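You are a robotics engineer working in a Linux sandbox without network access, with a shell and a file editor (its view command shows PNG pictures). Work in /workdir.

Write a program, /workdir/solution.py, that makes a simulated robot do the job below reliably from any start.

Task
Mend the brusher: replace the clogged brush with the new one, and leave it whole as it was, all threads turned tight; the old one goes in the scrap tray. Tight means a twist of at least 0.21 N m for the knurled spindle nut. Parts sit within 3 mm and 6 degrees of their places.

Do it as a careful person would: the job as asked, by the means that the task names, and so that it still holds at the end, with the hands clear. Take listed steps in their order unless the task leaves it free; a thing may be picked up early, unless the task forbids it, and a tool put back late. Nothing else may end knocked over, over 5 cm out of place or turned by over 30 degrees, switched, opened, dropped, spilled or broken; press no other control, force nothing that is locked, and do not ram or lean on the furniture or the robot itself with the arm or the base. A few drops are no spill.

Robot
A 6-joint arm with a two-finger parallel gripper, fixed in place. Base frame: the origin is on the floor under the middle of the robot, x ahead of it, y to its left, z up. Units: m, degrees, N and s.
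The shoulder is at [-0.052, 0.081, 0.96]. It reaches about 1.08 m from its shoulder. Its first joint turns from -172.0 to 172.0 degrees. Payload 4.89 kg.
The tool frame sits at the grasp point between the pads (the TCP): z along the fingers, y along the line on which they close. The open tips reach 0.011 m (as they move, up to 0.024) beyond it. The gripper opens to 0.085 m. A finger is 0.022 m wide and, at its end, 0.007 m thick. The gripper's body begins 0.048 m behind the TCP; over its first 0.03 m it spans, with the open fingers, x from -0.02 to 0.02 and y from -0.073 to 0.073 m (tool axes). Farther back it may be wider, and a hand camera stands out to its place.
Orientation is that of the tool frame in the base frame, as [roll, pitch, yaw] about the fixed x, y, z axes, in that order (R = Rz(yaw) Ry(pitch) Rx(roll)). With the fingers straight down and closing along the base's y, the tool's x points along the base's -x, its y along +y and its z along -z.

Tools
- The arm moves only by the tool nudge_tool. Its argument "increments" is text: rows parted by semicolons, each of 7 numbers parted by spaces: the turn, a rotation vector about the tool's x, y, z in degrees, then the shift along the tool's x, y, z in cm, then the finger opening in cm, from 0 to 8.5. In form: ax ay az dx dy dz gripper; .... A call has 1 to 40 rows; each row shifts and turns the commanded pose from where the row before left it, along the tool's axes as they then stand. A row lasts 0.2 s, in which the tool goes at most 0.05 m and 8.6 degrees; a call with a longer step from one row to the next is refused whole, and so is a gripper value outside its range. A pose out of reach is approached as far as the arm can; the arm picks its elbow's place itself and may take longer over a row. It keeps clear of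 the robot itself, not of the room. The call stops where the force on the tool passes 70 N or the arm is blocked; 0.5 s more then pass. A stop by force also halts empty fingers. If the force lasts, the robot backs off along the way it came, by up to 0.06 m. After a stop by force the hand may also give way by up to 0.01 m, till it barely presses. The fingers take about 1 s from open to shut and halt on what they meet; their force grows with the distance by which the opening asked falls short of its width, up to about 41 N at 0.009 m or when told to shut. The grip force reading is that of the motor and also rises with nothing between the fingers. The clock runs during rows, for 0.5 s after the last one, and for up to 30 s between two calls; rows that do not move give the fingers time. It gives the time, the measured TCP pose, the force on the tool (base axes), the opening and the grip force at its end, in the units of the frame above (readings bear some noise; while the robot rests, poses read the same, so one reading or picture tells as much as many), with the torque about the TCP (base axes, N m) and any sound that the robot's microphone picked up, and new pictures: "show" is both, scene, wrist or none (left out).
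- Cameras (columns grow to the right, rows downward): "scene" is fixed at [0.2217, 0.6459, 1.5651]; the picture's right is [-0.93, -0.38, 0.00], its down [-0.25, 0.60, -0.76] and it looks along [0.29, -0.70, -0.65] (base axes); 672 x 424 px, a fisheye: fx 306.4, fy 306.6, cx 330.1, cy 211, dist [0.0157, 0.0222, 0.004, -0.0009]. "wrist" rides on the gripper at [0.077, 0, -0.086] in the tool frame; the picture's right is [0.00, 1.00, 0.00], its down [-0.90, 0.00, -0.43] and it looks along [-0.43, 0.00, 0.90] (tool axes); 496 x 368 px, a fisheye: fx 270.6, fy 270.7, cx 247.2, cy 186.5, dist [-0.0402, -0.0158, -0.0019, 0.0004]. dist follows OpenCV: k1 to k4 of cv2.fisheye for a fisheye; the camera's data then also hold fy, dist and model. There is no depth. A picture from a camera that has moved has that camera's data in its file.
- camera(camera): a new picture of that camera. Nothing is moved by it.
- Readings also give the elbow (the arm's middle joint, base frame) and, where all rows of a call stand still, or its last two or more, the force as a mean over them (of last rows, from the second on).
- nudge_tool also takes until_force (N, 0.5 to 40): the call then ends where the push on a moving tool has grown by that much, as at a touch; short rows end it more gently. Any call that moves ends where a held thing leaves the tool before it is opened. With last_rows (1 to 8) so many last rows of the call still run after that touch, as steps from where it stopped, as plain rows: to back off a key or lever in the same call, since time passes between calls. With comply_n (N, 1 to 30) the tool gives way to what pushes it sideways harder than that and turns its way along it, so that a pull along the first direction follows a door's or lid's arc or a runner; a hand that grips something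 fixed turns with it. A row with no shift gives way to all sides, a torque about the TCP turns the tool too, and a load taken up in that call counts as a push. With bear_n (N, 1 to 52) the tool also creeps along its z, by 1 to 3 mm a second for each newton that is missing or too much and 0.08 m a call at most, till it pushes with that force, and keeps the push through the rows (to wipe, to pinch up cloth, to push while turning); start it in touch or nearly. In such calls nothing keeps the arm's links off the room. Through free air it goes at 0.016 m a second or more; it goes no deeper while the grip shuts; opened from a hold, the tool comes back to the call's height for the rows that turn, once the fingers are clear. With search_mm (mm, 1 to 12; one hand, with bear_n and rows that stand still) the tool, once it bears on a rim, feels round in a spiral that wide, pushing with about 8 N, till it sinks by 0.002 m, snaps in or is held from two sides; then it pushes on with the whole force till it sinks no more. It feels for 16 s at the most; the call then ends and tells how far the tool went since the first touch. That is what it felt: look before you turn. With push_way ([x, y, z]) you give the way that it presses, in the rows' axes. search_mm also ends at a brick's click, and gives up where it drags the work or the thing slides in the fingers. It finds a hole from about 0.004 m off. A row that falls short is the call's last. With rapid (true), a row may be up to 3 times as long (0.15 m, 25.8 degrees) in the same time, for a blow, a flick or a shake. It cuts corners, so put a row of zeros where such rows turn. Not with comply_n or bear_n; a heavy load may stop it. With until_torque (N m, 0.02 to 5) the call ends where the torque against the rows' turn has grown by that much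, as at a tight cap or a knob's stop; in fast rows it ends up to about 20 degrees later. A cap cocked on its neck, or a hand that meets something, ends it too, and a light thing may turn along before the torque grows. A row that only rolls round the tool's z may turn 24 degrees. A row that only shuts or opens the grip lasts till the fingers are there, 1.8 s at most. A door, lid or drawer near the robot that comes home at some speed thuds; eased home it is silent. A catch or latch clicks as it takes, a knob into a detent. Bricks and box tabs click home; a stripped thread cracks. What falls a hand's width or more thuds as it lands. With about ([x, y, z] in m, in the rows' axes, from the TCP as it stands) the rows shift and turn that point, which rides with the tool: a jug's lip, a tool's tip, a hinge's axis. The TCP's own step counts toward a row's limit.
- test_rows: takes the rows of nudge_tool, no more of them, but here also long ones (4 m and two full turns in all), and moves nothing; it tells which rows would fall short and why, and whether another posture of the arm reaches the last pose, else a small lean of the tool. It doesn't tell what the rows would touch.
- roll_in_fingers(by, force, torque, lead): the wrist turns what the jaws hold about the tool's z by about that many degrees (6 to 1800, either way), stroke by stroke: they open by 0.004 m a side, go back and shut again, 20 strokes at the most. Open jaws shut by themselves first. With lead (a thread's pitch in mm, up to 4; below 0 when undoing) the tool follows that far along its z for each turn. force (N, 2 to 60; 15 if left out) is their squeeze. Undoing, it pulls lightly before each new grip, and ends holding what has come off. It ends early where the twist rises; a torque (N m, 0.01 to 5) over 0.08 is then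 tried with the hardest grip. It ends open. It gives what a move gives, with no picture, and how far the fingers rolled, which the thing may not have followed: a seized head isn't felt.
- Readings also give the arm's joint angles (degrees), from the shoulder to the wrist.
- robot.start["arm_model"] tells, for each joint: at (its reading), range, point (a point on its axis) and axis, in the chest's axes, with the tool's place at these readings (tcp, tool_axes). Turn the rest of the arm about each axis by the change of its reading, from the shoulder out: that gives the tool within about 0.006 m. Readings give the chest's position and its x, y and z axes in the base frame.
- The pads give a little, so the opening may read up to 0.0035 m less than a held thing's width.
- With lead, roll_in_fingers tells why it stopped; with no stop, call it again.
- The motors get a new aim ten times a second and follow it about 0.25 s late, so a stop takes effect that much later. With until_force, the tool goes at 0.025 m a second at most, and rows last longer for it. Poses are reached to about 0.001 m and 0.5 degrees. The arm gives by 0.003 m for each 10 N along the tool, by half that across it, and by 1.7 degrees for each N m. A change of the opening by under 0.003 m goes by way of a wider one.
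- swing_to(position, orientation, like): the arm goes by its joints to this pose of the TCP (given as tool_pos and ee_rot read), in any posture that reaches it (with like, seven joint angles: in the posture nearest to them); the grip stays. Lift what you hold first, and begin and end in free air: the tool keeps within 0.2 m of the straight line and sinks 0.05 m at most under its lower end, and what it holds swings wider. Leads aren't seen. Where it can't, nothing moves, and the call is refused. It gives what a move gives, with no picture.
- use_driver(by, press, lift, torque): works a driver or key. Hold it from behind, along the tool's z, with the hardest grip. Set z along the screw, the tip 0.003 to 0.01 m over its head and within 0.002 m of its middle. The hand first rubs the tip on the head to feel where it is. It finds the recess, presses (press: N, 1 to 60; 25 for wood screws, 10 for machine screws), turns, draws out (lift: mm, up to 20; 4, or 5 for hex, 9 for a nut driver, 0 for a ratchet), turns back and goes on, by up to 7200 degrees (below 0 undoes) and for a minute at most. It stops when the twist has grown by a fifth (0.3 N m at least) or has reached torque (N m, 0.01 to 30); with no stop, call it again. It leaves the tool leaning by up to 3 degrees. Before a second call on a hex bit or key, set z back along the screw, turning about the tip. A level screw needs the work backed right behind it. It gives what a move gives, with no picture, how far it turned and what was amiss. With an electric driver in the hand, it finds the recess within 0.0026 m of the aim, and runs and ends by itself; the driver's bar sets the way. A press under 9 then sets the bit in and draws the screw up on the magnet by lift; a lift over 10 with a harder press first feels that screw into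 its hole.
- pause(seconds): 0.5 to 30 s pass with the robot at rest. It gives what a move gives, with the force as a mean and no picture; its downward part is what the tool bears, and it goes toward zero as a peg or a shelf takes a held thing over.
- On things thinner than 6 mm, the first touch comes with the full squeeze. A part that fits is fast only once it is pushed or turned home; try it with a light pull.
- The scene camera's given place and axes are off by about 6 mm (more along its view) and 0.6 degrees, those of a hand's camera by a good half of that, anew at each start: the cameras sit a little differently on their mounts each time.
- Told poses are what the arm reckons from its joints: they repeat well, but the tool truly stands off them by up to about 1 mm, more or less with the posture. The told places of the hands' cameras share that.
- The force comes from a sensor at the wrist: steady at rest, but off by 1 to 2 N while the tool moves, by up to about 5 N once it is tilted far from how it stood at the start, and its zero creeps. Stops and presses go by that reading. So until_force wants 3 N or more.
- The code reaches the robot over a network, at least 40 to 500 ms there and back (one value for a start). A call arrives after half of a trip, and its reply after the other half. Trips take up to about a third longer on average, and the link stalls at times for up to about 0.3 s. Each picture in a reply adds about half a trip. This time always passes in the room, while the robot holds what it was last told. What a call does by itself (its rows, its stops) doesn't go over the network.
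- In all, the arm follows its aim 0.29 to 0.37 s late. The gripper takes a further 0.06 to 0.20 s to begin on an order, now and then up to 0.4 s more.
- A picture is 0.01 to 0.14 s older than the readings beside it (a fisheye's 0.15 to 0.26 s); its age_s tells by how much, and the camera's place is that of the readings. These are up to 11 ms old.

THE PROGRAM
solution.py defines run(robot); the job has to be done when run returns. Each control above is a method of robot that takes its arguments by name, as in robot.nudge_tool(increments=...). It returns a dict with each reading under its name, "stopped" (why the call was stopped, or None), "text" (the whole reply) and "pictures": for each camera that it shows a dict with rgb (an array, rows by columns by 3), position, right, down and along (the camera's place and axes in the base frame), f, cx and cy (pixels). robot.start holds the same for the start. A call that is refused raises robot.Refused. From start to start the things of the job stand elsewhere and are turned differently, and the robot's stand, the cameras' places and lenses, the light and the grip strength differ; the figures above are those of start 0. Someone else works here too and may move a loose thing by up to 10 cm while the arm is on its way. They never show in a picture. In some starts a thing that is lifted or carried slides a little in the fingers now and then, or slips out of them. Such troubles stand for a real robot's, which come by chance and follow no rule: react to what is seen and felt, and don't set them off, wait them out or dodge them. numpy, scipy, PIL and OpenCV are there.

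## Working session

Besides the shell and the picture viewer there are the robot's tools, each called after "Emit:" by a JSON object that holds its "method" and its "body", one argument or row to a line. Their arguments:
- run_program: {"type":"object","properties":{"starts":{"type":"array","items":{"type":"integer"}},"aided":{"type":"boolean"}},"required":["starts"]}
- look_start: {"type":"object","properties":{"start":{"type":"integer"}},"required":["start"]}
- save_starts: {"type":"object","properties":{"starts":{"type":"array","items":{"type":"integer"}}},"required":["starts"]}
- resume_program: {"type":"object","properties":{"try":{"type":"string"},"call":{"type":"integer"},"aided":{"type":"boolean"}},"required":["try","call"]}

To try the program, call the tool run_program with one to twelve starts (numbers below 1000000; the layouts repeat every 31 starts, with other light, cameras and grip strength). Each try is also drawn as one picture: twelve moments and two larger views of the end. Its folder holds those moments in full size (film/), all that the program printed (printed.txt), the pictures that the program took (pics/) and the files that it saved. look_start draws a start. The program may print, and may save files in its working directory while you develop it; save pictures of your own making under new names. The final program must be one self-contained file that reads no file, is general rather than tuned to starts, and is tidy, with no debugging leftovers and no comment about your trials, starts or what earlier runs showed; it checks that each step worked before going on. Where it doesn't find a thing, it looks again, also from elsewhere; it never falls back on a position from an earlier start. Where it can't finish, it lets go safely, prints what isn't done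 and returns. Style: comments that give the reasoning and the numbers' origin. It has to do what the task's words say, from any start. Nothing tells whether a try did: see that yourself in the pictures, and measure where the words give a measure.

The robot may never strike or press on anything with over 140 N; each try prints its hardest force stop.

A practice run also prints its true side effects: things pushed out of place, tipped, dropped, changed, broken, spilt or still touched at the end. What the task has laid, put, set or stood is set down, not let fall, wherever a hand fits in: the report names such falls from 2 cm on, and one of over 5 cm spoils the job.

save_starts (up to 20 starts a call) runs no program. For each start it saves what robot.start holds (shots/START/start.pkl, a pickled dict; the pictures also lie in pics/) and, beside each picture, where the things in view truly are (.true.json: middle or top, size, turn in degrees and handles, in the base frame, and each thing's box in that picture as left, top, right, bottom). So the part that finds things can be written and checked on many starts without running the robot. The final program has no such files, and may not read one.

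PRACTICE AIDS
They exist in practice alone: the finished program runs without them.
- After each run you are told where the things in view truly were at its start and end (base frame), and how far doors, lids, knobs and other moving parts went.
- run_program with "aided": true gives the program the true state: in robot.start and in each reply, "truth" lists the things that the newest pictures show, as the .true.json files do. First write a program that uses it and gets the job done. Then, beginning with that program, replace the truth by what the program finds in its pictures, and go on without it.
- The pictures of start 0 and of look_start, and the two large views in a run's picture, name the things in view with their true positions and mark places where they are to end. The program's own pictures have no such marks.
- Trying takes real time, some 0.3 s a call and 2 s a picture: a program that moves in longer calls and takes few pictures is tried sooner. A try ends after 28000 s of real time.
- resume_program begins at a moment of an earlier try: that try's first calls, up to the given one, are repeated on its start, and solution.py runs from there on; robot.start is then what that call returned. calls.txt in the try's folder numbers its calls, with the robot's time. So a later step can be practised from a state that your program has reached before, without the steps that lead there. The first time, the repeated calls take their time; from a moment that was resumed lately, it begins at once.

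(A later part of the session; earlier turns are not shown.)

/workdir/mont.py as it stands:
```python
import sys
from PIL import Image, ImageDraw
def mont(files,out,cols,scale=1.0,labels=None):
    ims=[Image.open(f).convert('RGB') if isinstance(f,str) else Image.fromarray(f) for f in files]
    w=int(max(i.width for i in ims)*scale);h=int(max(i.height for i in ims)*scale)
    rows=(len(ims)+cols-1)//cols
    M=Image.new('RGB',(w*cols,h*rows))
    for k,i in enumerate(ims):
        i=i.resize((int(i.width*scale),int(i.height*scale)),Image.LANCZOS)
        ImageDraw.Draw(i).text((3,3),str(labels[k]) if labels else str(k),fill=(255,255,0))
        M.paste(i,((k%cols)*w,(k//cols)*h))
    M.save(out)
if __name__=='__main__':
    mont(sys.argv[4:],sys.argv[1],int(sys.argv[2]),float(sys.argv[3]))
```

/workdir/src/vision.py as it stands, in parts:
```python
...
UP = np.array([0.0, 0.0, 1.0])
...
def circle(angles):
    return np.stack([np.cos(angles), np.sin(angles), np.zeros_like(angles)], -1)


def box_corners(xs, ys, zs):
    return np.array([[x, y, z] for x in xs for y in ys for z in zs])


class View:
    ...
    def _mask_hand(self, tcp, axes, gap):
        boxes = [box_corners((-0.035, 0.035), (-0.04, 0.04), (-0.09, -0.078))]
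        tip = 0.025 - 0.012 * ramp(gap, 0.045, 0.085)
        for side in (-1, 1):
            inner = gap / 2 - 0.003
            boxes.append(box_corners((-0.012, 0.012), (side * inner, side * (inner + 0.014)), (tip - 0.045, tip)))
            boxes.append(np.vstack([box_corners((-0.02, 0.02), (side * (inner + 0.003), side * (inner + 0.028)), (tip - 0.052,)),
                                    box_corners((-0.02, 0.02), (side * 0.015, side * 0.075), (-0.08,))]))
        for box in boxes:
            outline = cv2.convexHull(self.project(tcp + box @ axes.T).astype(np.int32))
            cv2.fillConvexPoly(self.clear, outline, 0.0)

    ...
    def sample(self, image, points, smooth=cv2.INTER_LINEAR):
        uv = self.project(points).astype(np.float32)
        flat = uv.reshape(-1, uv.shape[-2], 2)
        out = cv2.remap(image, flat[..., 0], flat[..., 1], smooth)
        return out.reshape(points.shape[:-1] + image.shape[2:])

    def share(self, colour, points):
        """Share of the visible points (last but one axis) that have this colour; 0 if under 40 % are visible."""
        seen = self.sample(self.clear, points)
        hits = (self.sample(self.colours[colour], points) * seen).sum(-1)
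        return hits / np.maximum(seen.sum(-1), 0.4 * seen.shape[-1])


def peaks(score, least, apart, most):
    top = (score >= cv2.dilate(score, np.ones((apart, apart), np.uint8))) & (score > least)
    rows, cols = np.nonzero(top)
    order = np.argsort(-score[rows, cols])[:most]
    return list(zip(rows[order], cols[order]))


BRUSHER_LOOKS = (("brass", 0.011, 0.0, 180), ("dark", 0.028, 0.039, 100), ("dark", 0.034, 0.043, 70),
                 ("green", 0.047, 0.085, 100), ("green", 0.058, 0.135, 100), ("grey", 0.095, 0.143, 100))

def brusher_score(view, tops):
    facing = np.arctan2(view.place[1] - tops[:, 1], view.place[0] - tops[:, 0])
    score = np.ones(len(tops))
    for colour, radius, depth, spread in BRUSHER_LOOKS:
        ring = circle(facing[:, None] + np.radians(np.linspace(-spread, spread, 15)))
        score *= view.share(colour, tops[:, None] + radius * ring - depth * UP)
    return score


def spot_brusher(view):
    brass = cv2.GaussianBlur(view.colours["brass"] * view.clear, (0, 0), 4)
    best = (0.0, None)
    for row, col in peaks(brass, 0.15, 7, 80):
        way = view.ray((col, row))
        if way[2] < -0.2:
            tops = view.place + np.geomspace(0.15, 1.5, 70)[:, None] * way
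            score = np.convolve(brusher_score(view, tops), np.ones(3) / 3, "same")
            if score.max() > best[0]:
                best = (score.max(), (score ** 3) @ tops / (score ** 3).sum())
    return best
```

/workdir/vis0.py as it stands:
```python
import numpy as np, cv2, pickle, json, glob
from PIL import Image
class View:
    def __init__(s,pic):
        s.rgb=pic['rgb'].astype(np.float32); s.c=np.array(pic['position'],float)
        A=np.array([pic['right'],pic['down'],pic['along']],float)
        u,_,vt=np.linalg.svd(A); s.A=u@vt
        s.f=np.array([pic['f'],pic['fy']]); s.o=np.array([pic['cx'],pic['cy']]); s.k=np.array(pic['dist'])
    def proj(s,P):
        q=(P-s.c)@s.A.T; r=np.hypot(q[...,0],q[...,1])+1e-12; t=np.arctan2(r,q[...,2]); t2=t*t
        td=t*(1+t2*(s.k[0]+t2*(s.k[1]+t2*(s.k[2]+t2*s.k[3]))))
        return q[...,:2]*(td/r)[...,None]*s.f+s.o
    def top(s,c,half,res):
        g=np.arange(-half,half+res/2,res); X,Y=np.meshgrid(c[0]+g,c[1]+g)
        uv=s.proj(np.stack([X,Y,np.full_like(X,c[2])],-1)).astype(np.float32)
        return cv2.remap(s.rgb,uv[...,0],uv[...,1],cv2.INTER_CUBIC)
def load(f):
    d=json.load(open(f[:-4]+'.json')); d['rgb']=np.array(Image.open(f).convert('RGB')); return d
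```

View /workdir/tmp/m.png

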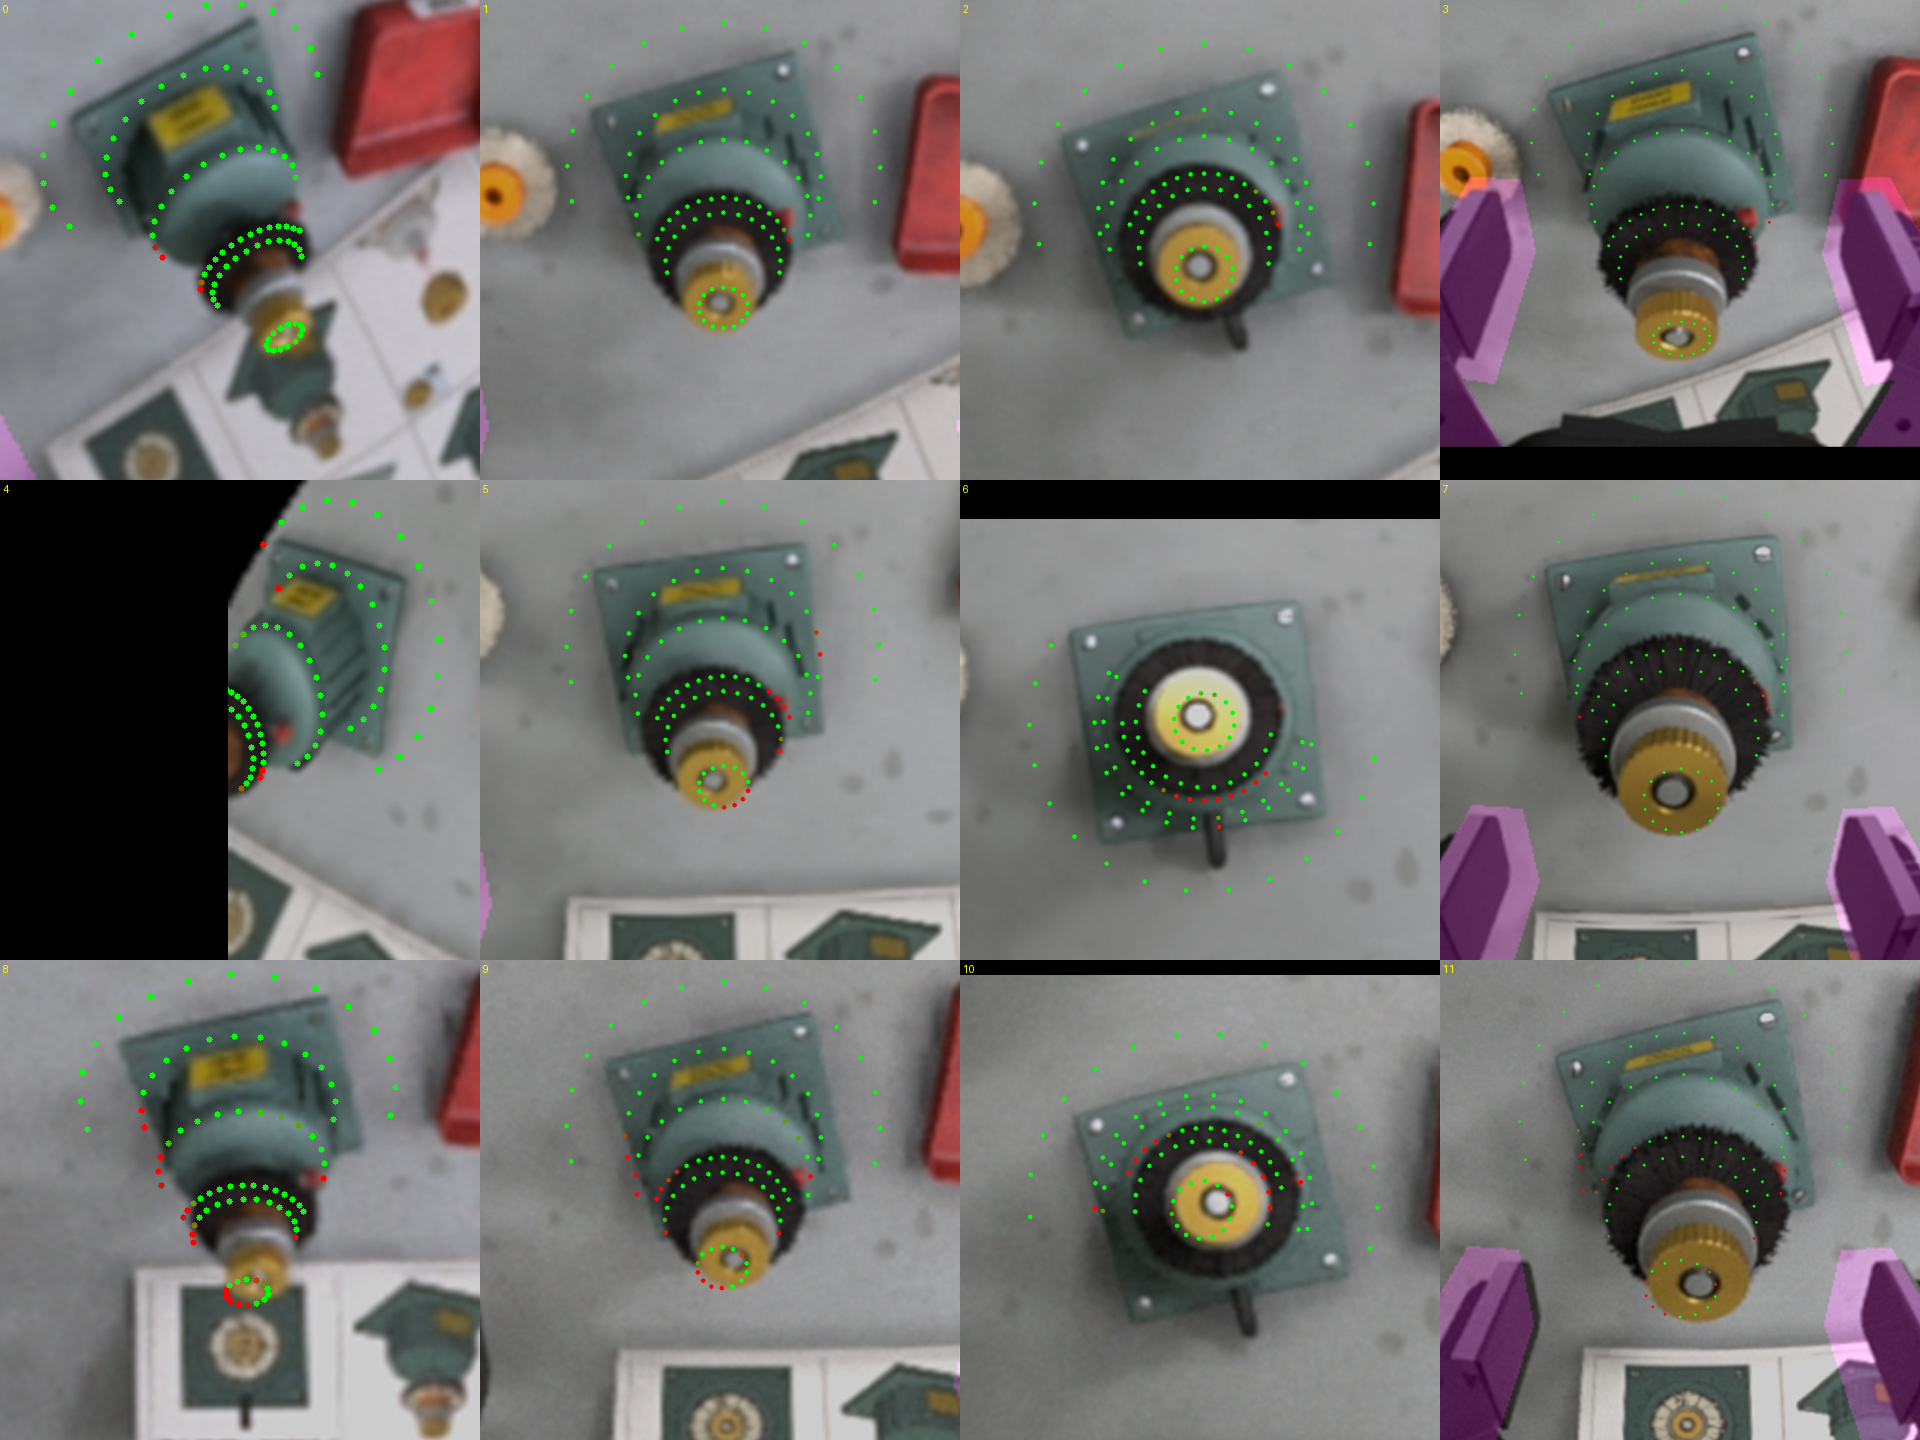

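```bash
cd /workdir && python3 - <<'E'
s=open('src/vision.py').read()
a=s.index("BRUSHER_LOOKS = "); b=s.index("def brusher_score")
s=s[:a]+'''BRUSHER_LOOKS = (("brass", 0.011, 0.005, 180), ("dark", 0.030, 0.039, 100), ("green", 0.045, 0.085, 100),
                 ("green", 0.055, 0.135, 100), ("grey", 0.082, 0.143, 100))


'''+s[b:]
s=s.replace("tops = view.place + np.geomspace(0.15, 1.5, 70)[:, None] * way","tops = view.place + np.geomspace(0.15, 1.5, 70)[:, None] * way + 0.005 * UP")
s=s.replace("boxes = [box_corners((-0.035, 0.035), (-0.04, 0.04), (-0.09, -0.078))]","boxes = [box_corners((-0.035, 0.035), (-0.04, 0.04), (-0.085, -0.072))]")
s+='''

class Part:
    def __init__(self, name, width, height, rim, looks):
        self.name, self.width, self.height, self.rim, self.looks = name, width, height, rim, looks


HOLE = 0.0065
NUT = Part("spindle nut", 0.031, 0.017, 0.0154, (("brass", 0.011, 0.0),))
FLANGE = Part("clamp flange", 0.039, 0.010, 0.0195, (("grey", 0.013, 0.0),))
NEW_BRUSH = Part("new brush", 0.036, 0.024, 0.0176, (("orange", 0.012, 0.0), ("grey", 0.029, 0.012)))
OLD_BRUSH = Part("clogged brush", 0.036, 0.024, 0.0176, (("dark", 0.029, 0.012),))


def plane_grid(middle, half, step):
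    ticks = np.arange(-round(half / step), round(half / step) + 1) * step
    x, y = np.meshgrid(ticks, ticks)
    return middle + np.stack([x, y, np.zeros_like(x)], -1)


def ring_candidates(view, part, middle, half):
    step = 0.001
    grid = plane_grid(middle, half + 0.025, step)
    flat = cv2.GaussianBlur(view.sample(view.rgb, grid), (0, 0), 0.7)
    gx, gy = (cv2.Sobel(flat, cv2.CV_32F, *d, scale=0.125) for d in ((1, 0), (0, 1)))
    weight = (view.sample(view.clear, grid) > 0.99) / ((gx * gx + gy * gy).sum(2) + 0.03 ** 2)
    along, across = (gx * gx - gy * gy).sum(2) * weight, (2 * gx * gy).sum(2) * weight
    offsets = plane_grid(np.zeros(3), 0.023, step)
    distance, angle = np.hypot(offsets[..., 0], offsets[..., 1]), np.arctan2(offsets[..., 1], offsets[..., 0])
    score = 1.0
    for radius in (HOLE, part.rim):
        band = np.exp(-0.5 * ((distance - radius) / 0.0006) ** 2)
        band /= band.sum()
        score = score * np.maximum(cv2.filter2D(along, -1, band * np.cos(2 * angle))
                                   + cv2.filter2D(across, -1, band * np.sin(2 * angle)), 0)
    score = np.sqrt(score) * (np.linalg.norm(grid - middle, axis=2) <= half)
    return [(score[p], grid[p]) for p in peaks(score.astype(np.float32), 0.1, 9, 12)]


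def colour_fit(view, part, top):
    ring = circle(np.radians(np.arange(0, 360, 15.0)))
    return min(float(view.share(colour, (top + radius * ring - depth * UP)[None])[0]) for colour, radius, depth in part.looks)


def refine_ring(view, part, top):
    ring = circle(np.radians(np.arange(0, 360, 5.0)))
    steps = np.arange(-0.002, 0.00201, 0.0001)
    radii = np.array([HOLE, part.rim])
    for _ in range(3):
        rows, found = [], []
        for k, radius in enumerate(radii):
            points = top + (radius + steps)[None, :, None] * ring[:, None]
            profile = cv2.GaussianBlur(view.sample(view.rgb, points, cv2.INTER_CUBIC), (0, 0), 2.5, sigmaY=0.8)
            edge = np.linalg.norm(np.gradient(profile, axis=1), axis=2)
            at = edge.argmax(1)
            good = (at > 2) & (at < len(steps) - 3) & (view.sample(view.clear, points).min(1) > 0.99)
            rows += [[*way[:2], k == 0, k == 1] for way in ring[good]]
            found += list(steps[at[good]])
        if len(rows) < 30:
            return None
        rows, found = np.array(rows, float), np.array(found)
        fit = least_squares(lambda x: np.r_[rows @ x - found * 1000, 0.1 * x], np.zeros(4), loss="cauchy", f_scale=0.25)
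        top, radii = top + np.array([*fit.x[:2], 0]) / 1000, radii + fit.x[2:] / 1000
    return top, radii, np.mean(abs(fit.fun[:-4]) < 0.4) * len(rows) / 144
'''
open('src/vision.py','w').write(s)
E
python3 tmp/t1.py
cat > tmp/t3.py <<'E'
import pickle,json,sys,numpy as np,time
sys.path[:0]=['/workdir','/workdir/src']
from vision import *
from mont import mont
def tool(r): return np.array(r['tool_pos']),Rotation.from_euler('xyz',r['ee_rot'],degrees=True).as_matrix()
for i in (1,2,4,5,6,8,9,10,13,15,18,21):
    log,T=pickle.load(open(f'runs/011_start{i}/data.pkl','rb')); n=np.array([*T['knurled spindle nut']['centre'][:2],0.883]); b=np.array([*T['new brush']['centre'][:2],0.764])
    for tag,p,r in log:
        if p is None or tag.startswith('pan') or tag=='tray': continue
        v=View(p,tool(r)); o=f'{i:2d} {tag:8s}'
        for part,c in ((NUT,n),(NEW_BRUSH,b)):
            if part is NUT and tag.startswith('new'): continue
            if part is NEW_BRUSH and not (tag.startswith('new') or tag in('near','survey')): continue
            t=time.time()
            cs=[(s,colour_fit(v,part,q),q) for s,q in ring_candidates(v,part,c,0.15)]
            cs.sort(key=lambda x:-x[0]*x[1])
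            if not cs: o+=' none'; continue
            s,cf,q=cs[0]; f=refine_ring(v,part,q)
            o+=f' | {s:.2f} {cf:.2f} 2nd {cs[1][0]*cs[1][1] if len(cs)>1 else 0:.2f} '+(f'{np.round((f[0]-c)[:2]*1000,1)} r{np.round(f[1]*1000,2)} in {f[2]:.2f}' if f else 'X')
        print(o)
print(time.time()-t)
E
python3 tmp/t3.py
```

```text
 0 wrist 0.823 [ 0. -5. -1.]          true 0.574   scene 0.955 [  7. -12. -14.]       true 0.469   
 1 wrist 0.803 [-3. -1. -1.]          true 0.742   scene 0.001 [275. 155.  24.]       true 0.000   
 2 wrist 0.000 [-256. -232.  222.]    true 0.000   scene 0.446 [ 17.  44. -34.]       true 0.072   
 3 wrist 0.394 [ 46. -11. -40.]       true 0.063   scene 0.006 [ 595.   21. -338.]    true 0.000   
 4 wrist 0.779 [ 1.  4. -7.]          true 0.610   scene 0.000 -                      true 0.000   
 5 wrist 0.855 [  1.   2. -12.]       true 0.365   scene 0.163 [ 4. -1. -0.]          true 0.071   
 6 wrist 0.876 [-0.  3.  0.]          true 0.758   scene 0.605 [ 25. -22. -57.]       true 0.057   
 7 wrist 0.735 [-0. -2. -1.]          true 0.821   scene 0.667 [ 21.  32. -23.]       true 0.586   
 8 wrist 0.848 [ 1. -5. -4.]          true 0.518   scene 0.567 [-1.  3. 82.]          true 0.054   
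 9 wrist 0.000 [-487. -299.  191.]    true 0.000   scene 0.658 [ 23. -15. -15.]       true 0.289   
10 wrist 0.585 [ 18.  -8. -20.]       true 0.215   scene 0.587 [-11. -16.  26.]       true 0.080   
11 wrist 0.822 [  2.   6. -19.]       true 0.063   scene 0.719 [ 12.  -7. -26.]       true 0.238   
12 wrist 0.000 [-346.   -4.  126.]    true 0.000   scene 0.677 [  6.  -9. -18.]       true 0.321   
13 wrist 0.000 [-363.  -59.  240.]    true 0.000   scene 0.704 [ 18.   4. -12.]       true 0.068   
14 wrist 0.932 [-4.  4. -6.]          true 0.510   scene 0.772 [ -1.   2. -23.]       true 0.003   
15 wrist 0.000 [-421.  -83.  142.]    true 0.000   scene 0.652 [ 24.  61. -15.]       true 0.007   
16 wrist 0.000 [ 526. -107. -530.]    true 0.000   scene 0.922 [  5. -18. -27.]       true 0.201   
17 wrist 0.818 [-1.  6. -7.]          true 0.672   scene 0.949 [-3. -2. -3.]          true 0.771   
18 wrist 0.825 [-6. -1. -9.]          true 0.335   scene 0.870 [  9.  17. -17.]       true 0.466   
19 wrist 0.812 [-2.  3.  1.]          true 0.656   scene 0.742 [  5.  25. -17.]       true 0.439   
20 wrist 0.452 [ 13.  21. -10.]       true 0.697   scene 0.633 [ -5. -14.  13.]       true 0.252   
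21 wrist 0.297 [ 46.  41. -62.]       true 0.103   scene 0.833 [21. 26. -2.]          true 0.043   
22 wrist 0.713 [ 44.  -6. -33.]       true 0.630   scene 0.753 [  3.  23. -23.]       true 0.052   
23 wrist 0.791 [  6.   4. -11.]       true 0.936   scene 0.001 [187. 113.  29.]       true 0.000   
24 wrist 0.002 [ 463. -132. -528.]    true 0.000   scene 0.642 [ 2.  1. 10.]          true 0.213   
25 wrist 0.804 [  3.   4. -12.]       true 0.426   scene 0.605 [ 13.  15. -14.]       true 0.660   
26 wrist 0.592 [  8.  -3. -16.]       true 0.347   scene 0.810 [ 16.  25. -11.]       true 0.197   
27 wrist 0.604 [ 14.  -2. -16.]       true 0.543   scene 0.618 [ 35.   5. -42.]       true 0.070   
28 wrist 0.394 [ 21.  16. -61.]       true 0.073   scene 0.717 [ 13. -13. -15.]       true 0.337   
29 wrist 0.849 [ -2.   3. -15.]       true 0.077   scene 0.860 [15. -3. 14.]          true 0.017   
30 wrist 0.303 [ 59.   4. -46.]       true 0.008   scene 0.843 [ 15.  13. -13.]       true 0.047   
 1 pan0 0.77 [-8 -6  7]       pan50 0.58 [ 11   8 -10]    pan-50 0.00 [ 453  432 -778] near 0.68 [  5  -1 -23]    survey 0.31 [-1  2 26]       
 2 pan0 0.84 [ 7  8 -4]       pan50 0.88 [ 4 10 -3]       pan-50 0.81 [ 6 -1 -6]       near 0.64 [ 14   4 -29]    survey 0.33 [ 8  8 15]       
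 4 pan0 0.00 [ -60 -245  150] pan50 0.00 [-117 -229  161] pan-50 0.00 -                near 0.67 [  6   2 -28]    survey 0.35 [ 2  6 14]       
 5 pan0 0.84 [  3   5 -12]    pan50 0.83 [ -2   8 -13]    pan-50 0.85 [  6   1 -12]    near 0.59 [  9   4 -30]    survey 0.31 [ 2 10 16]       
 6 pan0 0.92 [ 8  4 -8]       pan50 0.81 [ 7  7 -7]       pan-50 0.81 [ 4  4 -5]       near 0.69 [  9   4 -27]    survey 0.29 [ 0  7 22]       
 8 pan0 0.00 [ 564  -62 -628] pan50 0.00 [-465  130  192] pan-50 0.86 [ 7 -5 -7]       near 0.68 [  9  -2 -28]    survey 0.17 [ 8 -4 43]       
 9 pan0 0.00 [-471 -236  161] pan50 0.74 [ 10   7 -11]    pan-50 0.00 -                near 0.67 [  4  -8 -25]    survey 0.26 [ 1  3 15]       
10 pan0 0.45 [15 -1 -6]       pan50 0.00 [-521   84  194] pan-50 0.49 [ 21  -8 -17]    near 0.65 [ 12  -2 -29]    survey 0.26 [ 3  1 21]       
13 pan0 0.88 [-4  4 -6]       pan50 0.90 [ -4   1 -11]    pan-50 0.83 [-1  7 -6]       near 0.71 [  1   5 -24]    survey 0.18 [ 1 -3 43]       
15 pan0 0.89 [ 5  7 -4]       pan50 0.84 [ 7  9 -6]       pan-50 0.94 [ 7  8 -7]       near 0.72 [  9   6 -30]    survey 0.45 [  7   4 -51]    
18 pan0 0.81 [-5 -1 -8]       pan50 0.77 [-2 -9 -3]       pan-50 0.80 [ -2   2 -11]    near 0.69 [  5   0 -34]    survey 0.14 [ 6 -6 43]       
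21 pan0 0.84 [  9  -3 -10]    pan50 0.92 [ 19  12 -20]    pan-50 0.80 [  3  -6 -10]    near 0.72 [ 13  -2 -30]    survey 0.36 [  2  -1 -68]    
 1 near     | 0.72 1.00 2nd 0.17 [-2.1 -2.5] r[ 6.91 16.04] in 0.51 | 0.90 0.84 2nd 0.27 [-4.  -2.4] r[ 5.39 17.51] in 0.44
 1 survey   | 0.91 1.00 2nd 0.11 [-2. -3.] r[ 6.73 16.56] in 0.60 | 0.91 0.88 2nd 0.23 [-3.1 -2.5] r[ 5.76 17.77] in 0.55
 1 high     | 0.78 1.00 2nd 0.21 [-1.4 -3.1] r[ 6.44 15.92] in 0.72
 1 cal0     | 0.70 1.00 2nd 0.16 [-0.4 -3. ] r[ 5.57 16.3 ] in 0.53
 1 cal1     | 0.85 1.00 2nd 0.19 [-2.3  0.9] r[ 6.49 16.09] in 0.76
 1 cal2     | 0.89 1.00 2nd 0.36 [1.3 1.7] r[ 6.39 15.82] in 0.64
 1 high2    | 0.92 1.00 2nd 0.12 [1.9 1.5] r[ 4.51 15.79] in 0.83
 1 newhigh  | 0.96 0.96 2nd 0.16 [ 1.2 -0. ] r[ 5.97 17.75] in 0.78
 1 newlow   | 0.95 0.74 2nd 0.16 [1.1 0.6] r[ 6.27 17.85] in 0.82
 2 near     | 0.74 1.00 2nd 0.24 [1.3 1.6] r[ 6.19 15.81] in 0.47 | 0.88 0.92 2nd 0.13 [2.6 3.9] r[ 5.98 17.56] in 0.43
 2 survey   | 0.88 1.00 2nd 0.11 [4. 4.] r[ 5.4  16.32] in 0.51 | 0.91 0.97 2nd 0.12 [4.6 4.1] r[ 6.15 17.67] in 0.50
 2 high     | 0.80 1.00 2nd 0.18 [1.4 1.1] r[ 6.02 15.49] in 0.67
 2 cal0     | 0.71 1.00 2nd 0.12 [-0.2  0.3] r[ 6.02 15.49] in 0.61
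 2 cal1     | 0.82 1.00 2nd 0.13 [-1.9 -3.7] r[ 6.13 15.26] in 0.78
 2 cal2     | 0.88 1.00 2nd 0.20 [-4.5 -0.5] r[ 6.39 14.92] in 0.75
 2 high2    | 0.91 1.00 2nd 0.15 [-4.9  0.8] r[ 4.32 15.18] in 0.90
 2 newhigh  | 0.93 0.98 2nd 0.16 [-1.7  2.8] r[ 6.16 17.09] in 0.68
 2 newlow   | 0.35 0.59 2nd 0.08 [-5.6 -7.1] r[ 8.65 15.89] in 0.39
 4 near     | 0.82 1.00 2nd 0.12 [-3.7 -1.4] r[ 6.7  15.45] in 0.69 | 0.88 0.77 2nd 0.19 [-4.5  0.8] r[ 5.93 17.95] in 0.66
 4 survey   | 0.94 1.00 2nd 0.09 [-1.6 -0.2] r[ 6.62 15.29] in 0.72 | 0.89 0.79 2nd 0.19 [-3.1  2. ] r[ 6.36 17.74] in 0.65
 4 high     | 0.84 1.00 2nd 0.22 [-4.4 -1.1] r[ 6.32 15.49] in 0.70
 4 cal0     | 0.78 1.00 2nd 0.16 [-5.8 -2.4] r[ 6.13 15.27] in 0.61
 4 cal1     | 0.83 1.00 2nd 0.15 [0.9 3.5] r[ 6.23 15.29] in 0.79
 4 cal2     | 0.91 1.00 2nd 0.10 [ 2.3 -4.8] r[ 6.67 14.85] in 0.86
 4 high2    | 0.94 1.00 2nd 0.13 [ 2.2 -4.1] r[ 6.35 15.24] in 0.70
 4 newhigh  | 0.95 0.99 2nd 0.15 [ 1.6 -4.3] r[ 6.32 17.24] in 0.81
 4 newlow   | 0.94 0.96 2nd 0.13 [ 1.  -5.5] r[ 6.39 16.76] in 0.65
 5 near     | 0.77 1.00 2nd 0.24 [-4.2  0.3] r[ 6.46 15.15] in 0.66 | 0.91 0.96 2nd 0.13 [-5.1  4.3] r[ 5.57 17.63] in 0.50
 5 survey   | 0.92 1.00 2nd 0.09 [0.2 3.6] r[ 6.57 15.36] in 0.76 | 0.94 0.91 2nd 0.12 [-1.7  5.8] r[ 6.04 17.49] in 0.55
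 5 high     | 0.74 1.00 2nd 0.19 [-4.4  0.1] r[ 5.91 14.81] in 0.65
 5 cal0     | 0.68 1.00 2nd 0.13 [-6.  -1.8] r[ 5.1  14.63] in 0.64
 5 cal1     | 0.77 1.00 2nd 0.16 [-3.  -0.8] r[ 5.84 14.89] in 0.71
 5 cal2     | 0.87 1.00 2nd 0.15 [-4.2 -1. ] r[ 6.11 14.37] in 0.69
 5 high2    | 0.91 1.00 2nd 0.13 [-3.9 -0.3] r[ 4.29 14.83] in 0.90
 5 newhigh  | 0.94 0.99 2nd 0.16 [-4.4 -0.1] r[ 5.88 16.82] in 0.71
 5 newlow   | 0.34 0.29 2nd 0.09 [ -5.3 -13.8] r[ 4.96 18.27] in 0.19
 6 near     | 0.79 1.00 2nd 0.37 [0.9 0.9] r[ 6.62 15.92] in 0.69 | 0.90 0.91 2nd 0.21 [-0.1  0. ] r[ 6.32 18.11] in 0.71
 6 survey   | 0.92 1.00 2nd 0.24 [-0.1  0.1] r[ 4.39 16.46] in 0.62 | 0.89 0.93 2nd 0.17 [-0.8 -0.5] r[ 6.21 18.25] in 0.70
 6 high     | 0.82 1.00 2nd 0.21 [1.2 0.6] r[ 6.56 15.81] in 0.80
 6 cal0     | 0.74 1.00 2nd 0.21 [1.8 0.5] r[ 6.36 16.07] in 0.69
 6 cal1     | 0.87 1.00 2nd 0.21 [2.  0.5] r[ 6.57 16.12] in 0.88
 6 cal2     | 0.94 1.00 2nd 0.17 [2.  1.8] r[ 6.75 15.62] in 0.71
 6 high2    | 0.93 1.00 2nd 0.11 [2.2 1.4] r[ 6.71 15.73] in 0.75
 6 newhigh  | 0.93 0.98 2nd 0.16 [ 1.8 -0.4] r[ 6.47 17.76] in 0.76
 6 newlow   | 0.95 0.91 2nd 0.17 [1.8 0.1] r[ 6.38 17.9 ] in 0.76
 8 near     | 0.77 1.00 2nd 0.34 [-0.  -6.2] r[ 6.57 15.47] in 0.66 | 0.91 0.92 2nd 0.17 [ 0.4 -6.4] r[ 5.95 17.83] in 0.51
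 8 survey   | 0.92 0.91 2nd 0.08 [-1.9 -3. ] r[ 5.45 17.81] in 0.48 | 0.92 0.99 2nd 0.12 [-0.5 -3.5] r[ 5.77 17.53] in 0.59
 8 high     | 0.88 1.00 2nd 0.14 [-0.7 -3.7] r[ 6.23 15.84] in 0.54
 8 cal0     | 0.86 1.00 2nd 0.14 [-1.5 -4.2] r[ 6.35 15.76] in 0.72
 8 cal1     | 0.83 1.00 2nd 0.17 [-4.1  0.7] r[ 6.39 15.83] in 0.79
 8 cal2     | 0.96 1.00 2nd 0.15 [0.9 1. ] r[ 6.7  15.45] in 0.85
 8 high2    | 0.95 1.00 2nd 0.13 [0.6 1.4] r[ 4.6  15.56] in 0.91
 8 newhigh  | 0.96 1.00 2nd 0.13 [ 3.2 -1.8] r[ 6.22 17.52] in 0.84
 8 newlow   | 0.96 0.94 2nd 0.17 [ 2.1 -1. ] r[ 6.47 17.42] in 0.85
 9 near     | 0.81 1.00 2nd 0.28 [-3.6 -1.9] r[ 6.85 15.73] in 0.67 | 0.87 0.77 2nd 0.27 [-3.1 -2.9] r[ 6.29 17.94] in 0.42
 9 survey   | 0.88 1.00 2nd 0.13 [-3.9 -1.8] r[ 6.73 15.9 ] in 0.77 | 0.89 0.74 2nd 0.21 [-3.1 -2.3] r[ 6.   17.52] in 0.54
 9 high     | 0.80 1.00 2nd 0.22 [-4.3 -1.5] r[ 6.41 15.65] in 0.69
 9 cal0     | 0.68 1.00 2nd 0.14 [-3.7 -1.3] r[ 6.19 16.11] in 0.60
 9 cal1     | 0.85 1.00 2nd 0.14 [-2.2  3.8] r[ 6.45 15.79] in 0.77
 9 cal2     | 0.93 1.00 2nd 0.13 [ 1.6 -0.3] r[ 6.3  15.76] in 0.65
 9 high2    | 0.91 1.00 2nd 0.21 [2.  0.1] r[ 6.38 15.45] in 0.66
 9 newhigh  | 0.96 1.00 2nd 0.17 [ 2.1 -2.1] r[ 6.2 17.6] in 0.80
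 9 newlow   | 0.96 0.80 2nd 0.15 [ 1.6 -1.9] r[ 6.23 17.5 ] in 0.78
10 near     | 0.72 1.00 2nd 0.25 [ 1.9 -6.9] r[ 6.49 15.7 ] in 0.54 | 0.92 0.99 2nd 0.12 [ 2.  -7.2] r[ 5.92 17.54] in 0.45
10 survey   | 0.87 1.00 2nd 0.21 [ 1.9 -4.9] r[ 6.72 16.46] in 0.52 | 0.93 1.00 2nd 0.16 [ 0.4 -6.4] r[ 5.84 17.74] in 0.63
10 high     | 0.77 1.00 2nd 0.19 [ 2.3 -5.2] r[ 5.28 15.57] in 0.52
10 cal0     | 0.69 1.00 2nd 0.13 [ 2.5 -4.6] r[ 5.53 15.89] in 0.61
10 cal1     | 0.87 1.00 2nd 0.15 [-7.4 -1.3] r[ 6.43 15.8 ] in 0.82
10 cal2     | 0.90 1.00 2nd 0.22 [-0.2  7.8] r[ 6.36 15.55] in 0.67
10 high2    | 0.89 1.00 2nd 0.13 [0.3 7.3] r[ 6.34 15.69] in 0.56
10 newhigh  | 0.95 1.00 2nd 0.17 [ 5.5 -0.6] r[ 5.96 17.55] in 0.73
10 newlow   | 0.23 0.21 2nd 0.03 [-25.5  -1.8] r[ 7.14 17.49] in 0.26
13 near     | 0.75 1.00 2nd 0.30 [-6.8  2.2] r[ 6.55 15.41] in 0.58 | 0.89 0.77 2nd 0.24 [-10.8   4.2] r[ 5.29 17.41] in 0.51
13 survey   | 0.93 1.00 2nd 0.17 [-4.9  4.7] r[ 5.77 15.96] in 0.54 | 0.88 0.77 2nd 0.17 [-8.2  4.9] r[ 5.86 17.66] in 0.53
13 high     | 0.81 1.00 2nd 0.15 [-5.3  3.2] r[ 6.33 15.65] in 0.71
13 cal0     | 0.80 1.00 2nd 0.14 [-5.2  3.5] r[ 6.24 15.55] in 0.77
13 cal1     | 0.86 1.00 2nd 0.13 [4.9 3.5] r[ 6.3  15.59] in 0.82
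13 cal2     | 0.96 1.00 2nd 0.01 [-0.3 -4.9] r[ 6.73 15.26] in 0.98
13 high2    | 0.96 1.00 2nd 0.11 [ 0.1 -5.1] r[ 4.51 15.41] in 0.90
13 newhigh  | 0.95 1.00 2nd 0.12 [-2.5 -5.5] r[ 6.42 17.44] in 0.79
13 newlow   | 0.95 0.92 2nd 0.14 [-3.1 -3.6] r[ 6.61 17.13] in 0.77
15 near     | 0.70 1.00 2nd 0.20 [-1.6  1.9] r[ 4.13 15.95] in 0.52 | 0.90 0.85 2nd 0.20 [-1.1  2. ] r[ 6.24 17.72] in 0.60
15 survey   | 0.75 1.00 2nd 0.17 [-1.4  1.7] r[ 4.41 15.99] in 0.69 | 0.90 0.75 2nd 0.20 [-1.1  2.1] r[ 6.65 17.98] in 0.60
15 high     | 0.73 1.00 2nd 0.60 [-0.7  1.8] r[ 6.56 15.67] in 0.67
15 cal0     | 0.68 1.00 2nd 0.19 [-0.6  1.9] r[ 6.19 16.08] in 0.64
15 cal1     | 0.76 1.00 2nd 0.22 [-0.6  0.9] r[ 6.37 15.89] in 0.65
15 cal2     | 0.89 1.00 2nd 0.12 [-2.5  1.4] r[ 6.62 15.65] in 0.62
15 high2    | 0.94 1.00 2nd 0.16 [-2.   1.3] r[ 6.68 15.56] in 0.82
15 newhigh  | 0.94 0.92 2nd 0.11 [-0.8  1.7] r[ 6.5  17.44] in 0.83
15 newlow   | 0.95 0.79 2nd 0.14 [-1.6  1.4] r[ 6.3  17.82] in 0.84
18 near     | 0.69 1.00 2nd 0.17 [-7.8 -4.6] r[ 5.38 15.39] in 0.44 | 0.91 0.94 2nd 0.16 [-8.9 -3. ] r[ 6.4  17.79] in 0.61
18 survey   | 0.90 0.95 2nd 0.09 [-3.7 -3.2] r[ 4.33 15.53] in 0.72 | 0.90 1.00 2nd 0.09 [-5.5 -2.8] r[ 6.39 17.13] in 0.60
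18 high     | 0.85 1.00 2nd 0.33 [-5.5 -3.5] r[ 6.23 15.4 ] in 0.65
18 cal0     | 0.84 1.00 2nd 0.29 [-5.5 -3.8] r[ 6.13 15.07] in 0.72
18 cal1     | 0.81 1.00 2nd 0.17 [1.4 6.8] r[ 5.89 15.11] in 0.75
18 cal2     | 0.88 1.00 2nd 0.22 [ 6.6 -4.3] r[ 6.53 14.83] in 0.75
18 high2    | 0.96 1.00 2nd 0.18 [ 5.9 -3.7] r[ 6.5  15.08] in 0.83
18 newhigh  | 0.94 0.99 2nd 0.13 [ 5.1 -4.3] r[ 6.56 17.19] in 0.68
18 newlow   | 0.93 0.84 2nd 0.14 [ 5.5 -5.2] r[ 6.2  17.18] in 0.88
21 near     | 0.77 1.00 2nd 0.32 [ 1.5 -4.7] r[ 6.61 15.52] in 0.53 | 0.68 0.93 2nd 0.22 [ 0.4 -5.3] r[ 5.77 17.45] in 0.41
21 survey   | 0.92 1.00 2nd 0.20 [ 4.4 -2.3] r[ 5.32 16.31] in 0.42 | 0.91 0.82 2nd 0.16 [ 1.9 -4.2] r[ 5.62 17.78] in 0.55
21 high     | 0.77 1.00 2nd 0.16 [ 1.2 -4.7] r[ 5.4  15.55] in 0.58
21 cal0     | 0.74 1.00 2nd 0.14 [ 0.4 -3.5] r[ 6.06 15.46] in 0.62
21 cal1     | 0.83 1.00 2nd 0.14 [-3.2 -0.2] r[ 6.19 15.33] in 0.81
21 cal2     | 0.86 1.00 2nd 0.16 [1.5 1.4] r[ 6.51 15.09] in 0.78
21 high2    | 0.93 1.00 2nd 0.13 [1.8 2.1] r[ 4.44 15.33] in 0.88
21 newhigh  | 0.96 1.00 2nd 0.15 [2.4 2.4] r[ 6.15 17.3 ] in 0.82
21 newlow   | 0.94 0.93 2nd 0.21 [1.1 0.4] r[ 6.24 16.97] in 0.82
0.05753588676452637
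```

```bash
cd /workdir && cat > tmp/t4.py <<'E'
import pickle,json,sys,numpy as np,time,glob
sys.path[:0]=['/workdir','/workdir/src']
from vision import *
from mont import mont
from vis0 import load
def tool(r): return np.array(r['tool_pos']),Rotation.from_euler('xyz',r['ee_rot'],degrees=True).as_matrix()
ims=[];lab=[]
def draw(v,part,c,tag,half=0.02):
    cs=[(s,colour_fit(v,part,q),q) for s,q in ring_candidates(v,part,c,half)]
    cs.sort(key=lambda x:-x[0]*x[1])
    if not cs: print(tag,'none'); return
    f=refine_ring(v,part,cs[0][2])
    if f is None: print(tag,'X'); return
    g=plane_grid(f[0],0.025,0.00016); im=np.clip(v.sample(v.rgb,g,cv2.INTER_CUBIC)*170,0,255).astype(np.uint8)
    m=im.shape[0]//2
    for r in f[1]:
        for a in np.radians(np.arange(0,360,10)): cv2.circle(im,(int(m+r/0.00016*np.cos(a)+.5),int(m+r/0.00016*np.sin(a)+.5)),1,(0,255,0),-1)
    ims.append(im); lab.append(f'{tag} {cs[0][0]:.2f} {cs[0][1]:.2f} {np.round(f[1]*1000,1)} {f[2]:.2f}')
for i in (1,8,13):
    log,T=pickle.load(open(f'runs/011_start{i}/data.pkl','rb')); n=np.array([*T['knurled spindle nut']['centre'][:2],0.883]); b=np.array([*T['new brush']['centre'][:2],0.764])
    for tag,p,r in log:
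        if tag in('high','cal0','cal1','cal2'): draw(View(p,tool(r)),NUT,n,f'{i} {tag}')
        if tag in('newhigh','newlow'): draw(View(p,tool(r)),NEW_BRUSH,b,f'{i} {tag}')
fs=sorted(glob.glob('runs/008_start0/pics/*wrist.png')+glob.glob('runs/009_start0/pics/*wrist.png')); print([f[5:8]+f[-13:-10] for f in fs])
def L(n,run='008'): return View(load(f'runs/{run}_start0/pics/{n:03d}_wrist.png'))
for n in (77,79,82):
    try: draw(L(n),NUT,np.array([0.613,0.329,0.757]),n)
    except Exception as e: print(e)
for n in (103,140):
    draw(L(n),FLANGE,np.array([0.543,0.401,0.75]),n)
draw(L(140),NUT,np.array([0.613,0.329,0.757]),140)
mont(ims,'tmp/m.png',6,1,lab)
E
python3 tmp/t4.py
```

```text
['008000', '008065', '008069', '008072', '008077', '008079', '008082', '008084', '008086', '008090', '008092', '008095', '008100', '008103', '008105', '008107', '008109', '008113', '008115', '008119', '008123', '008125', '008128', '008130', '008132', '008136', '008140', '009141', '009145', '009149', '009151', '009154', '009157', '009160', '009163', '009166', '009169', '009172', '009174', '009177', '009181', '009184', '009186', '009192', '009194', '009197', '009203', '009209', '009214', '009220', '009225', '009231']
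```

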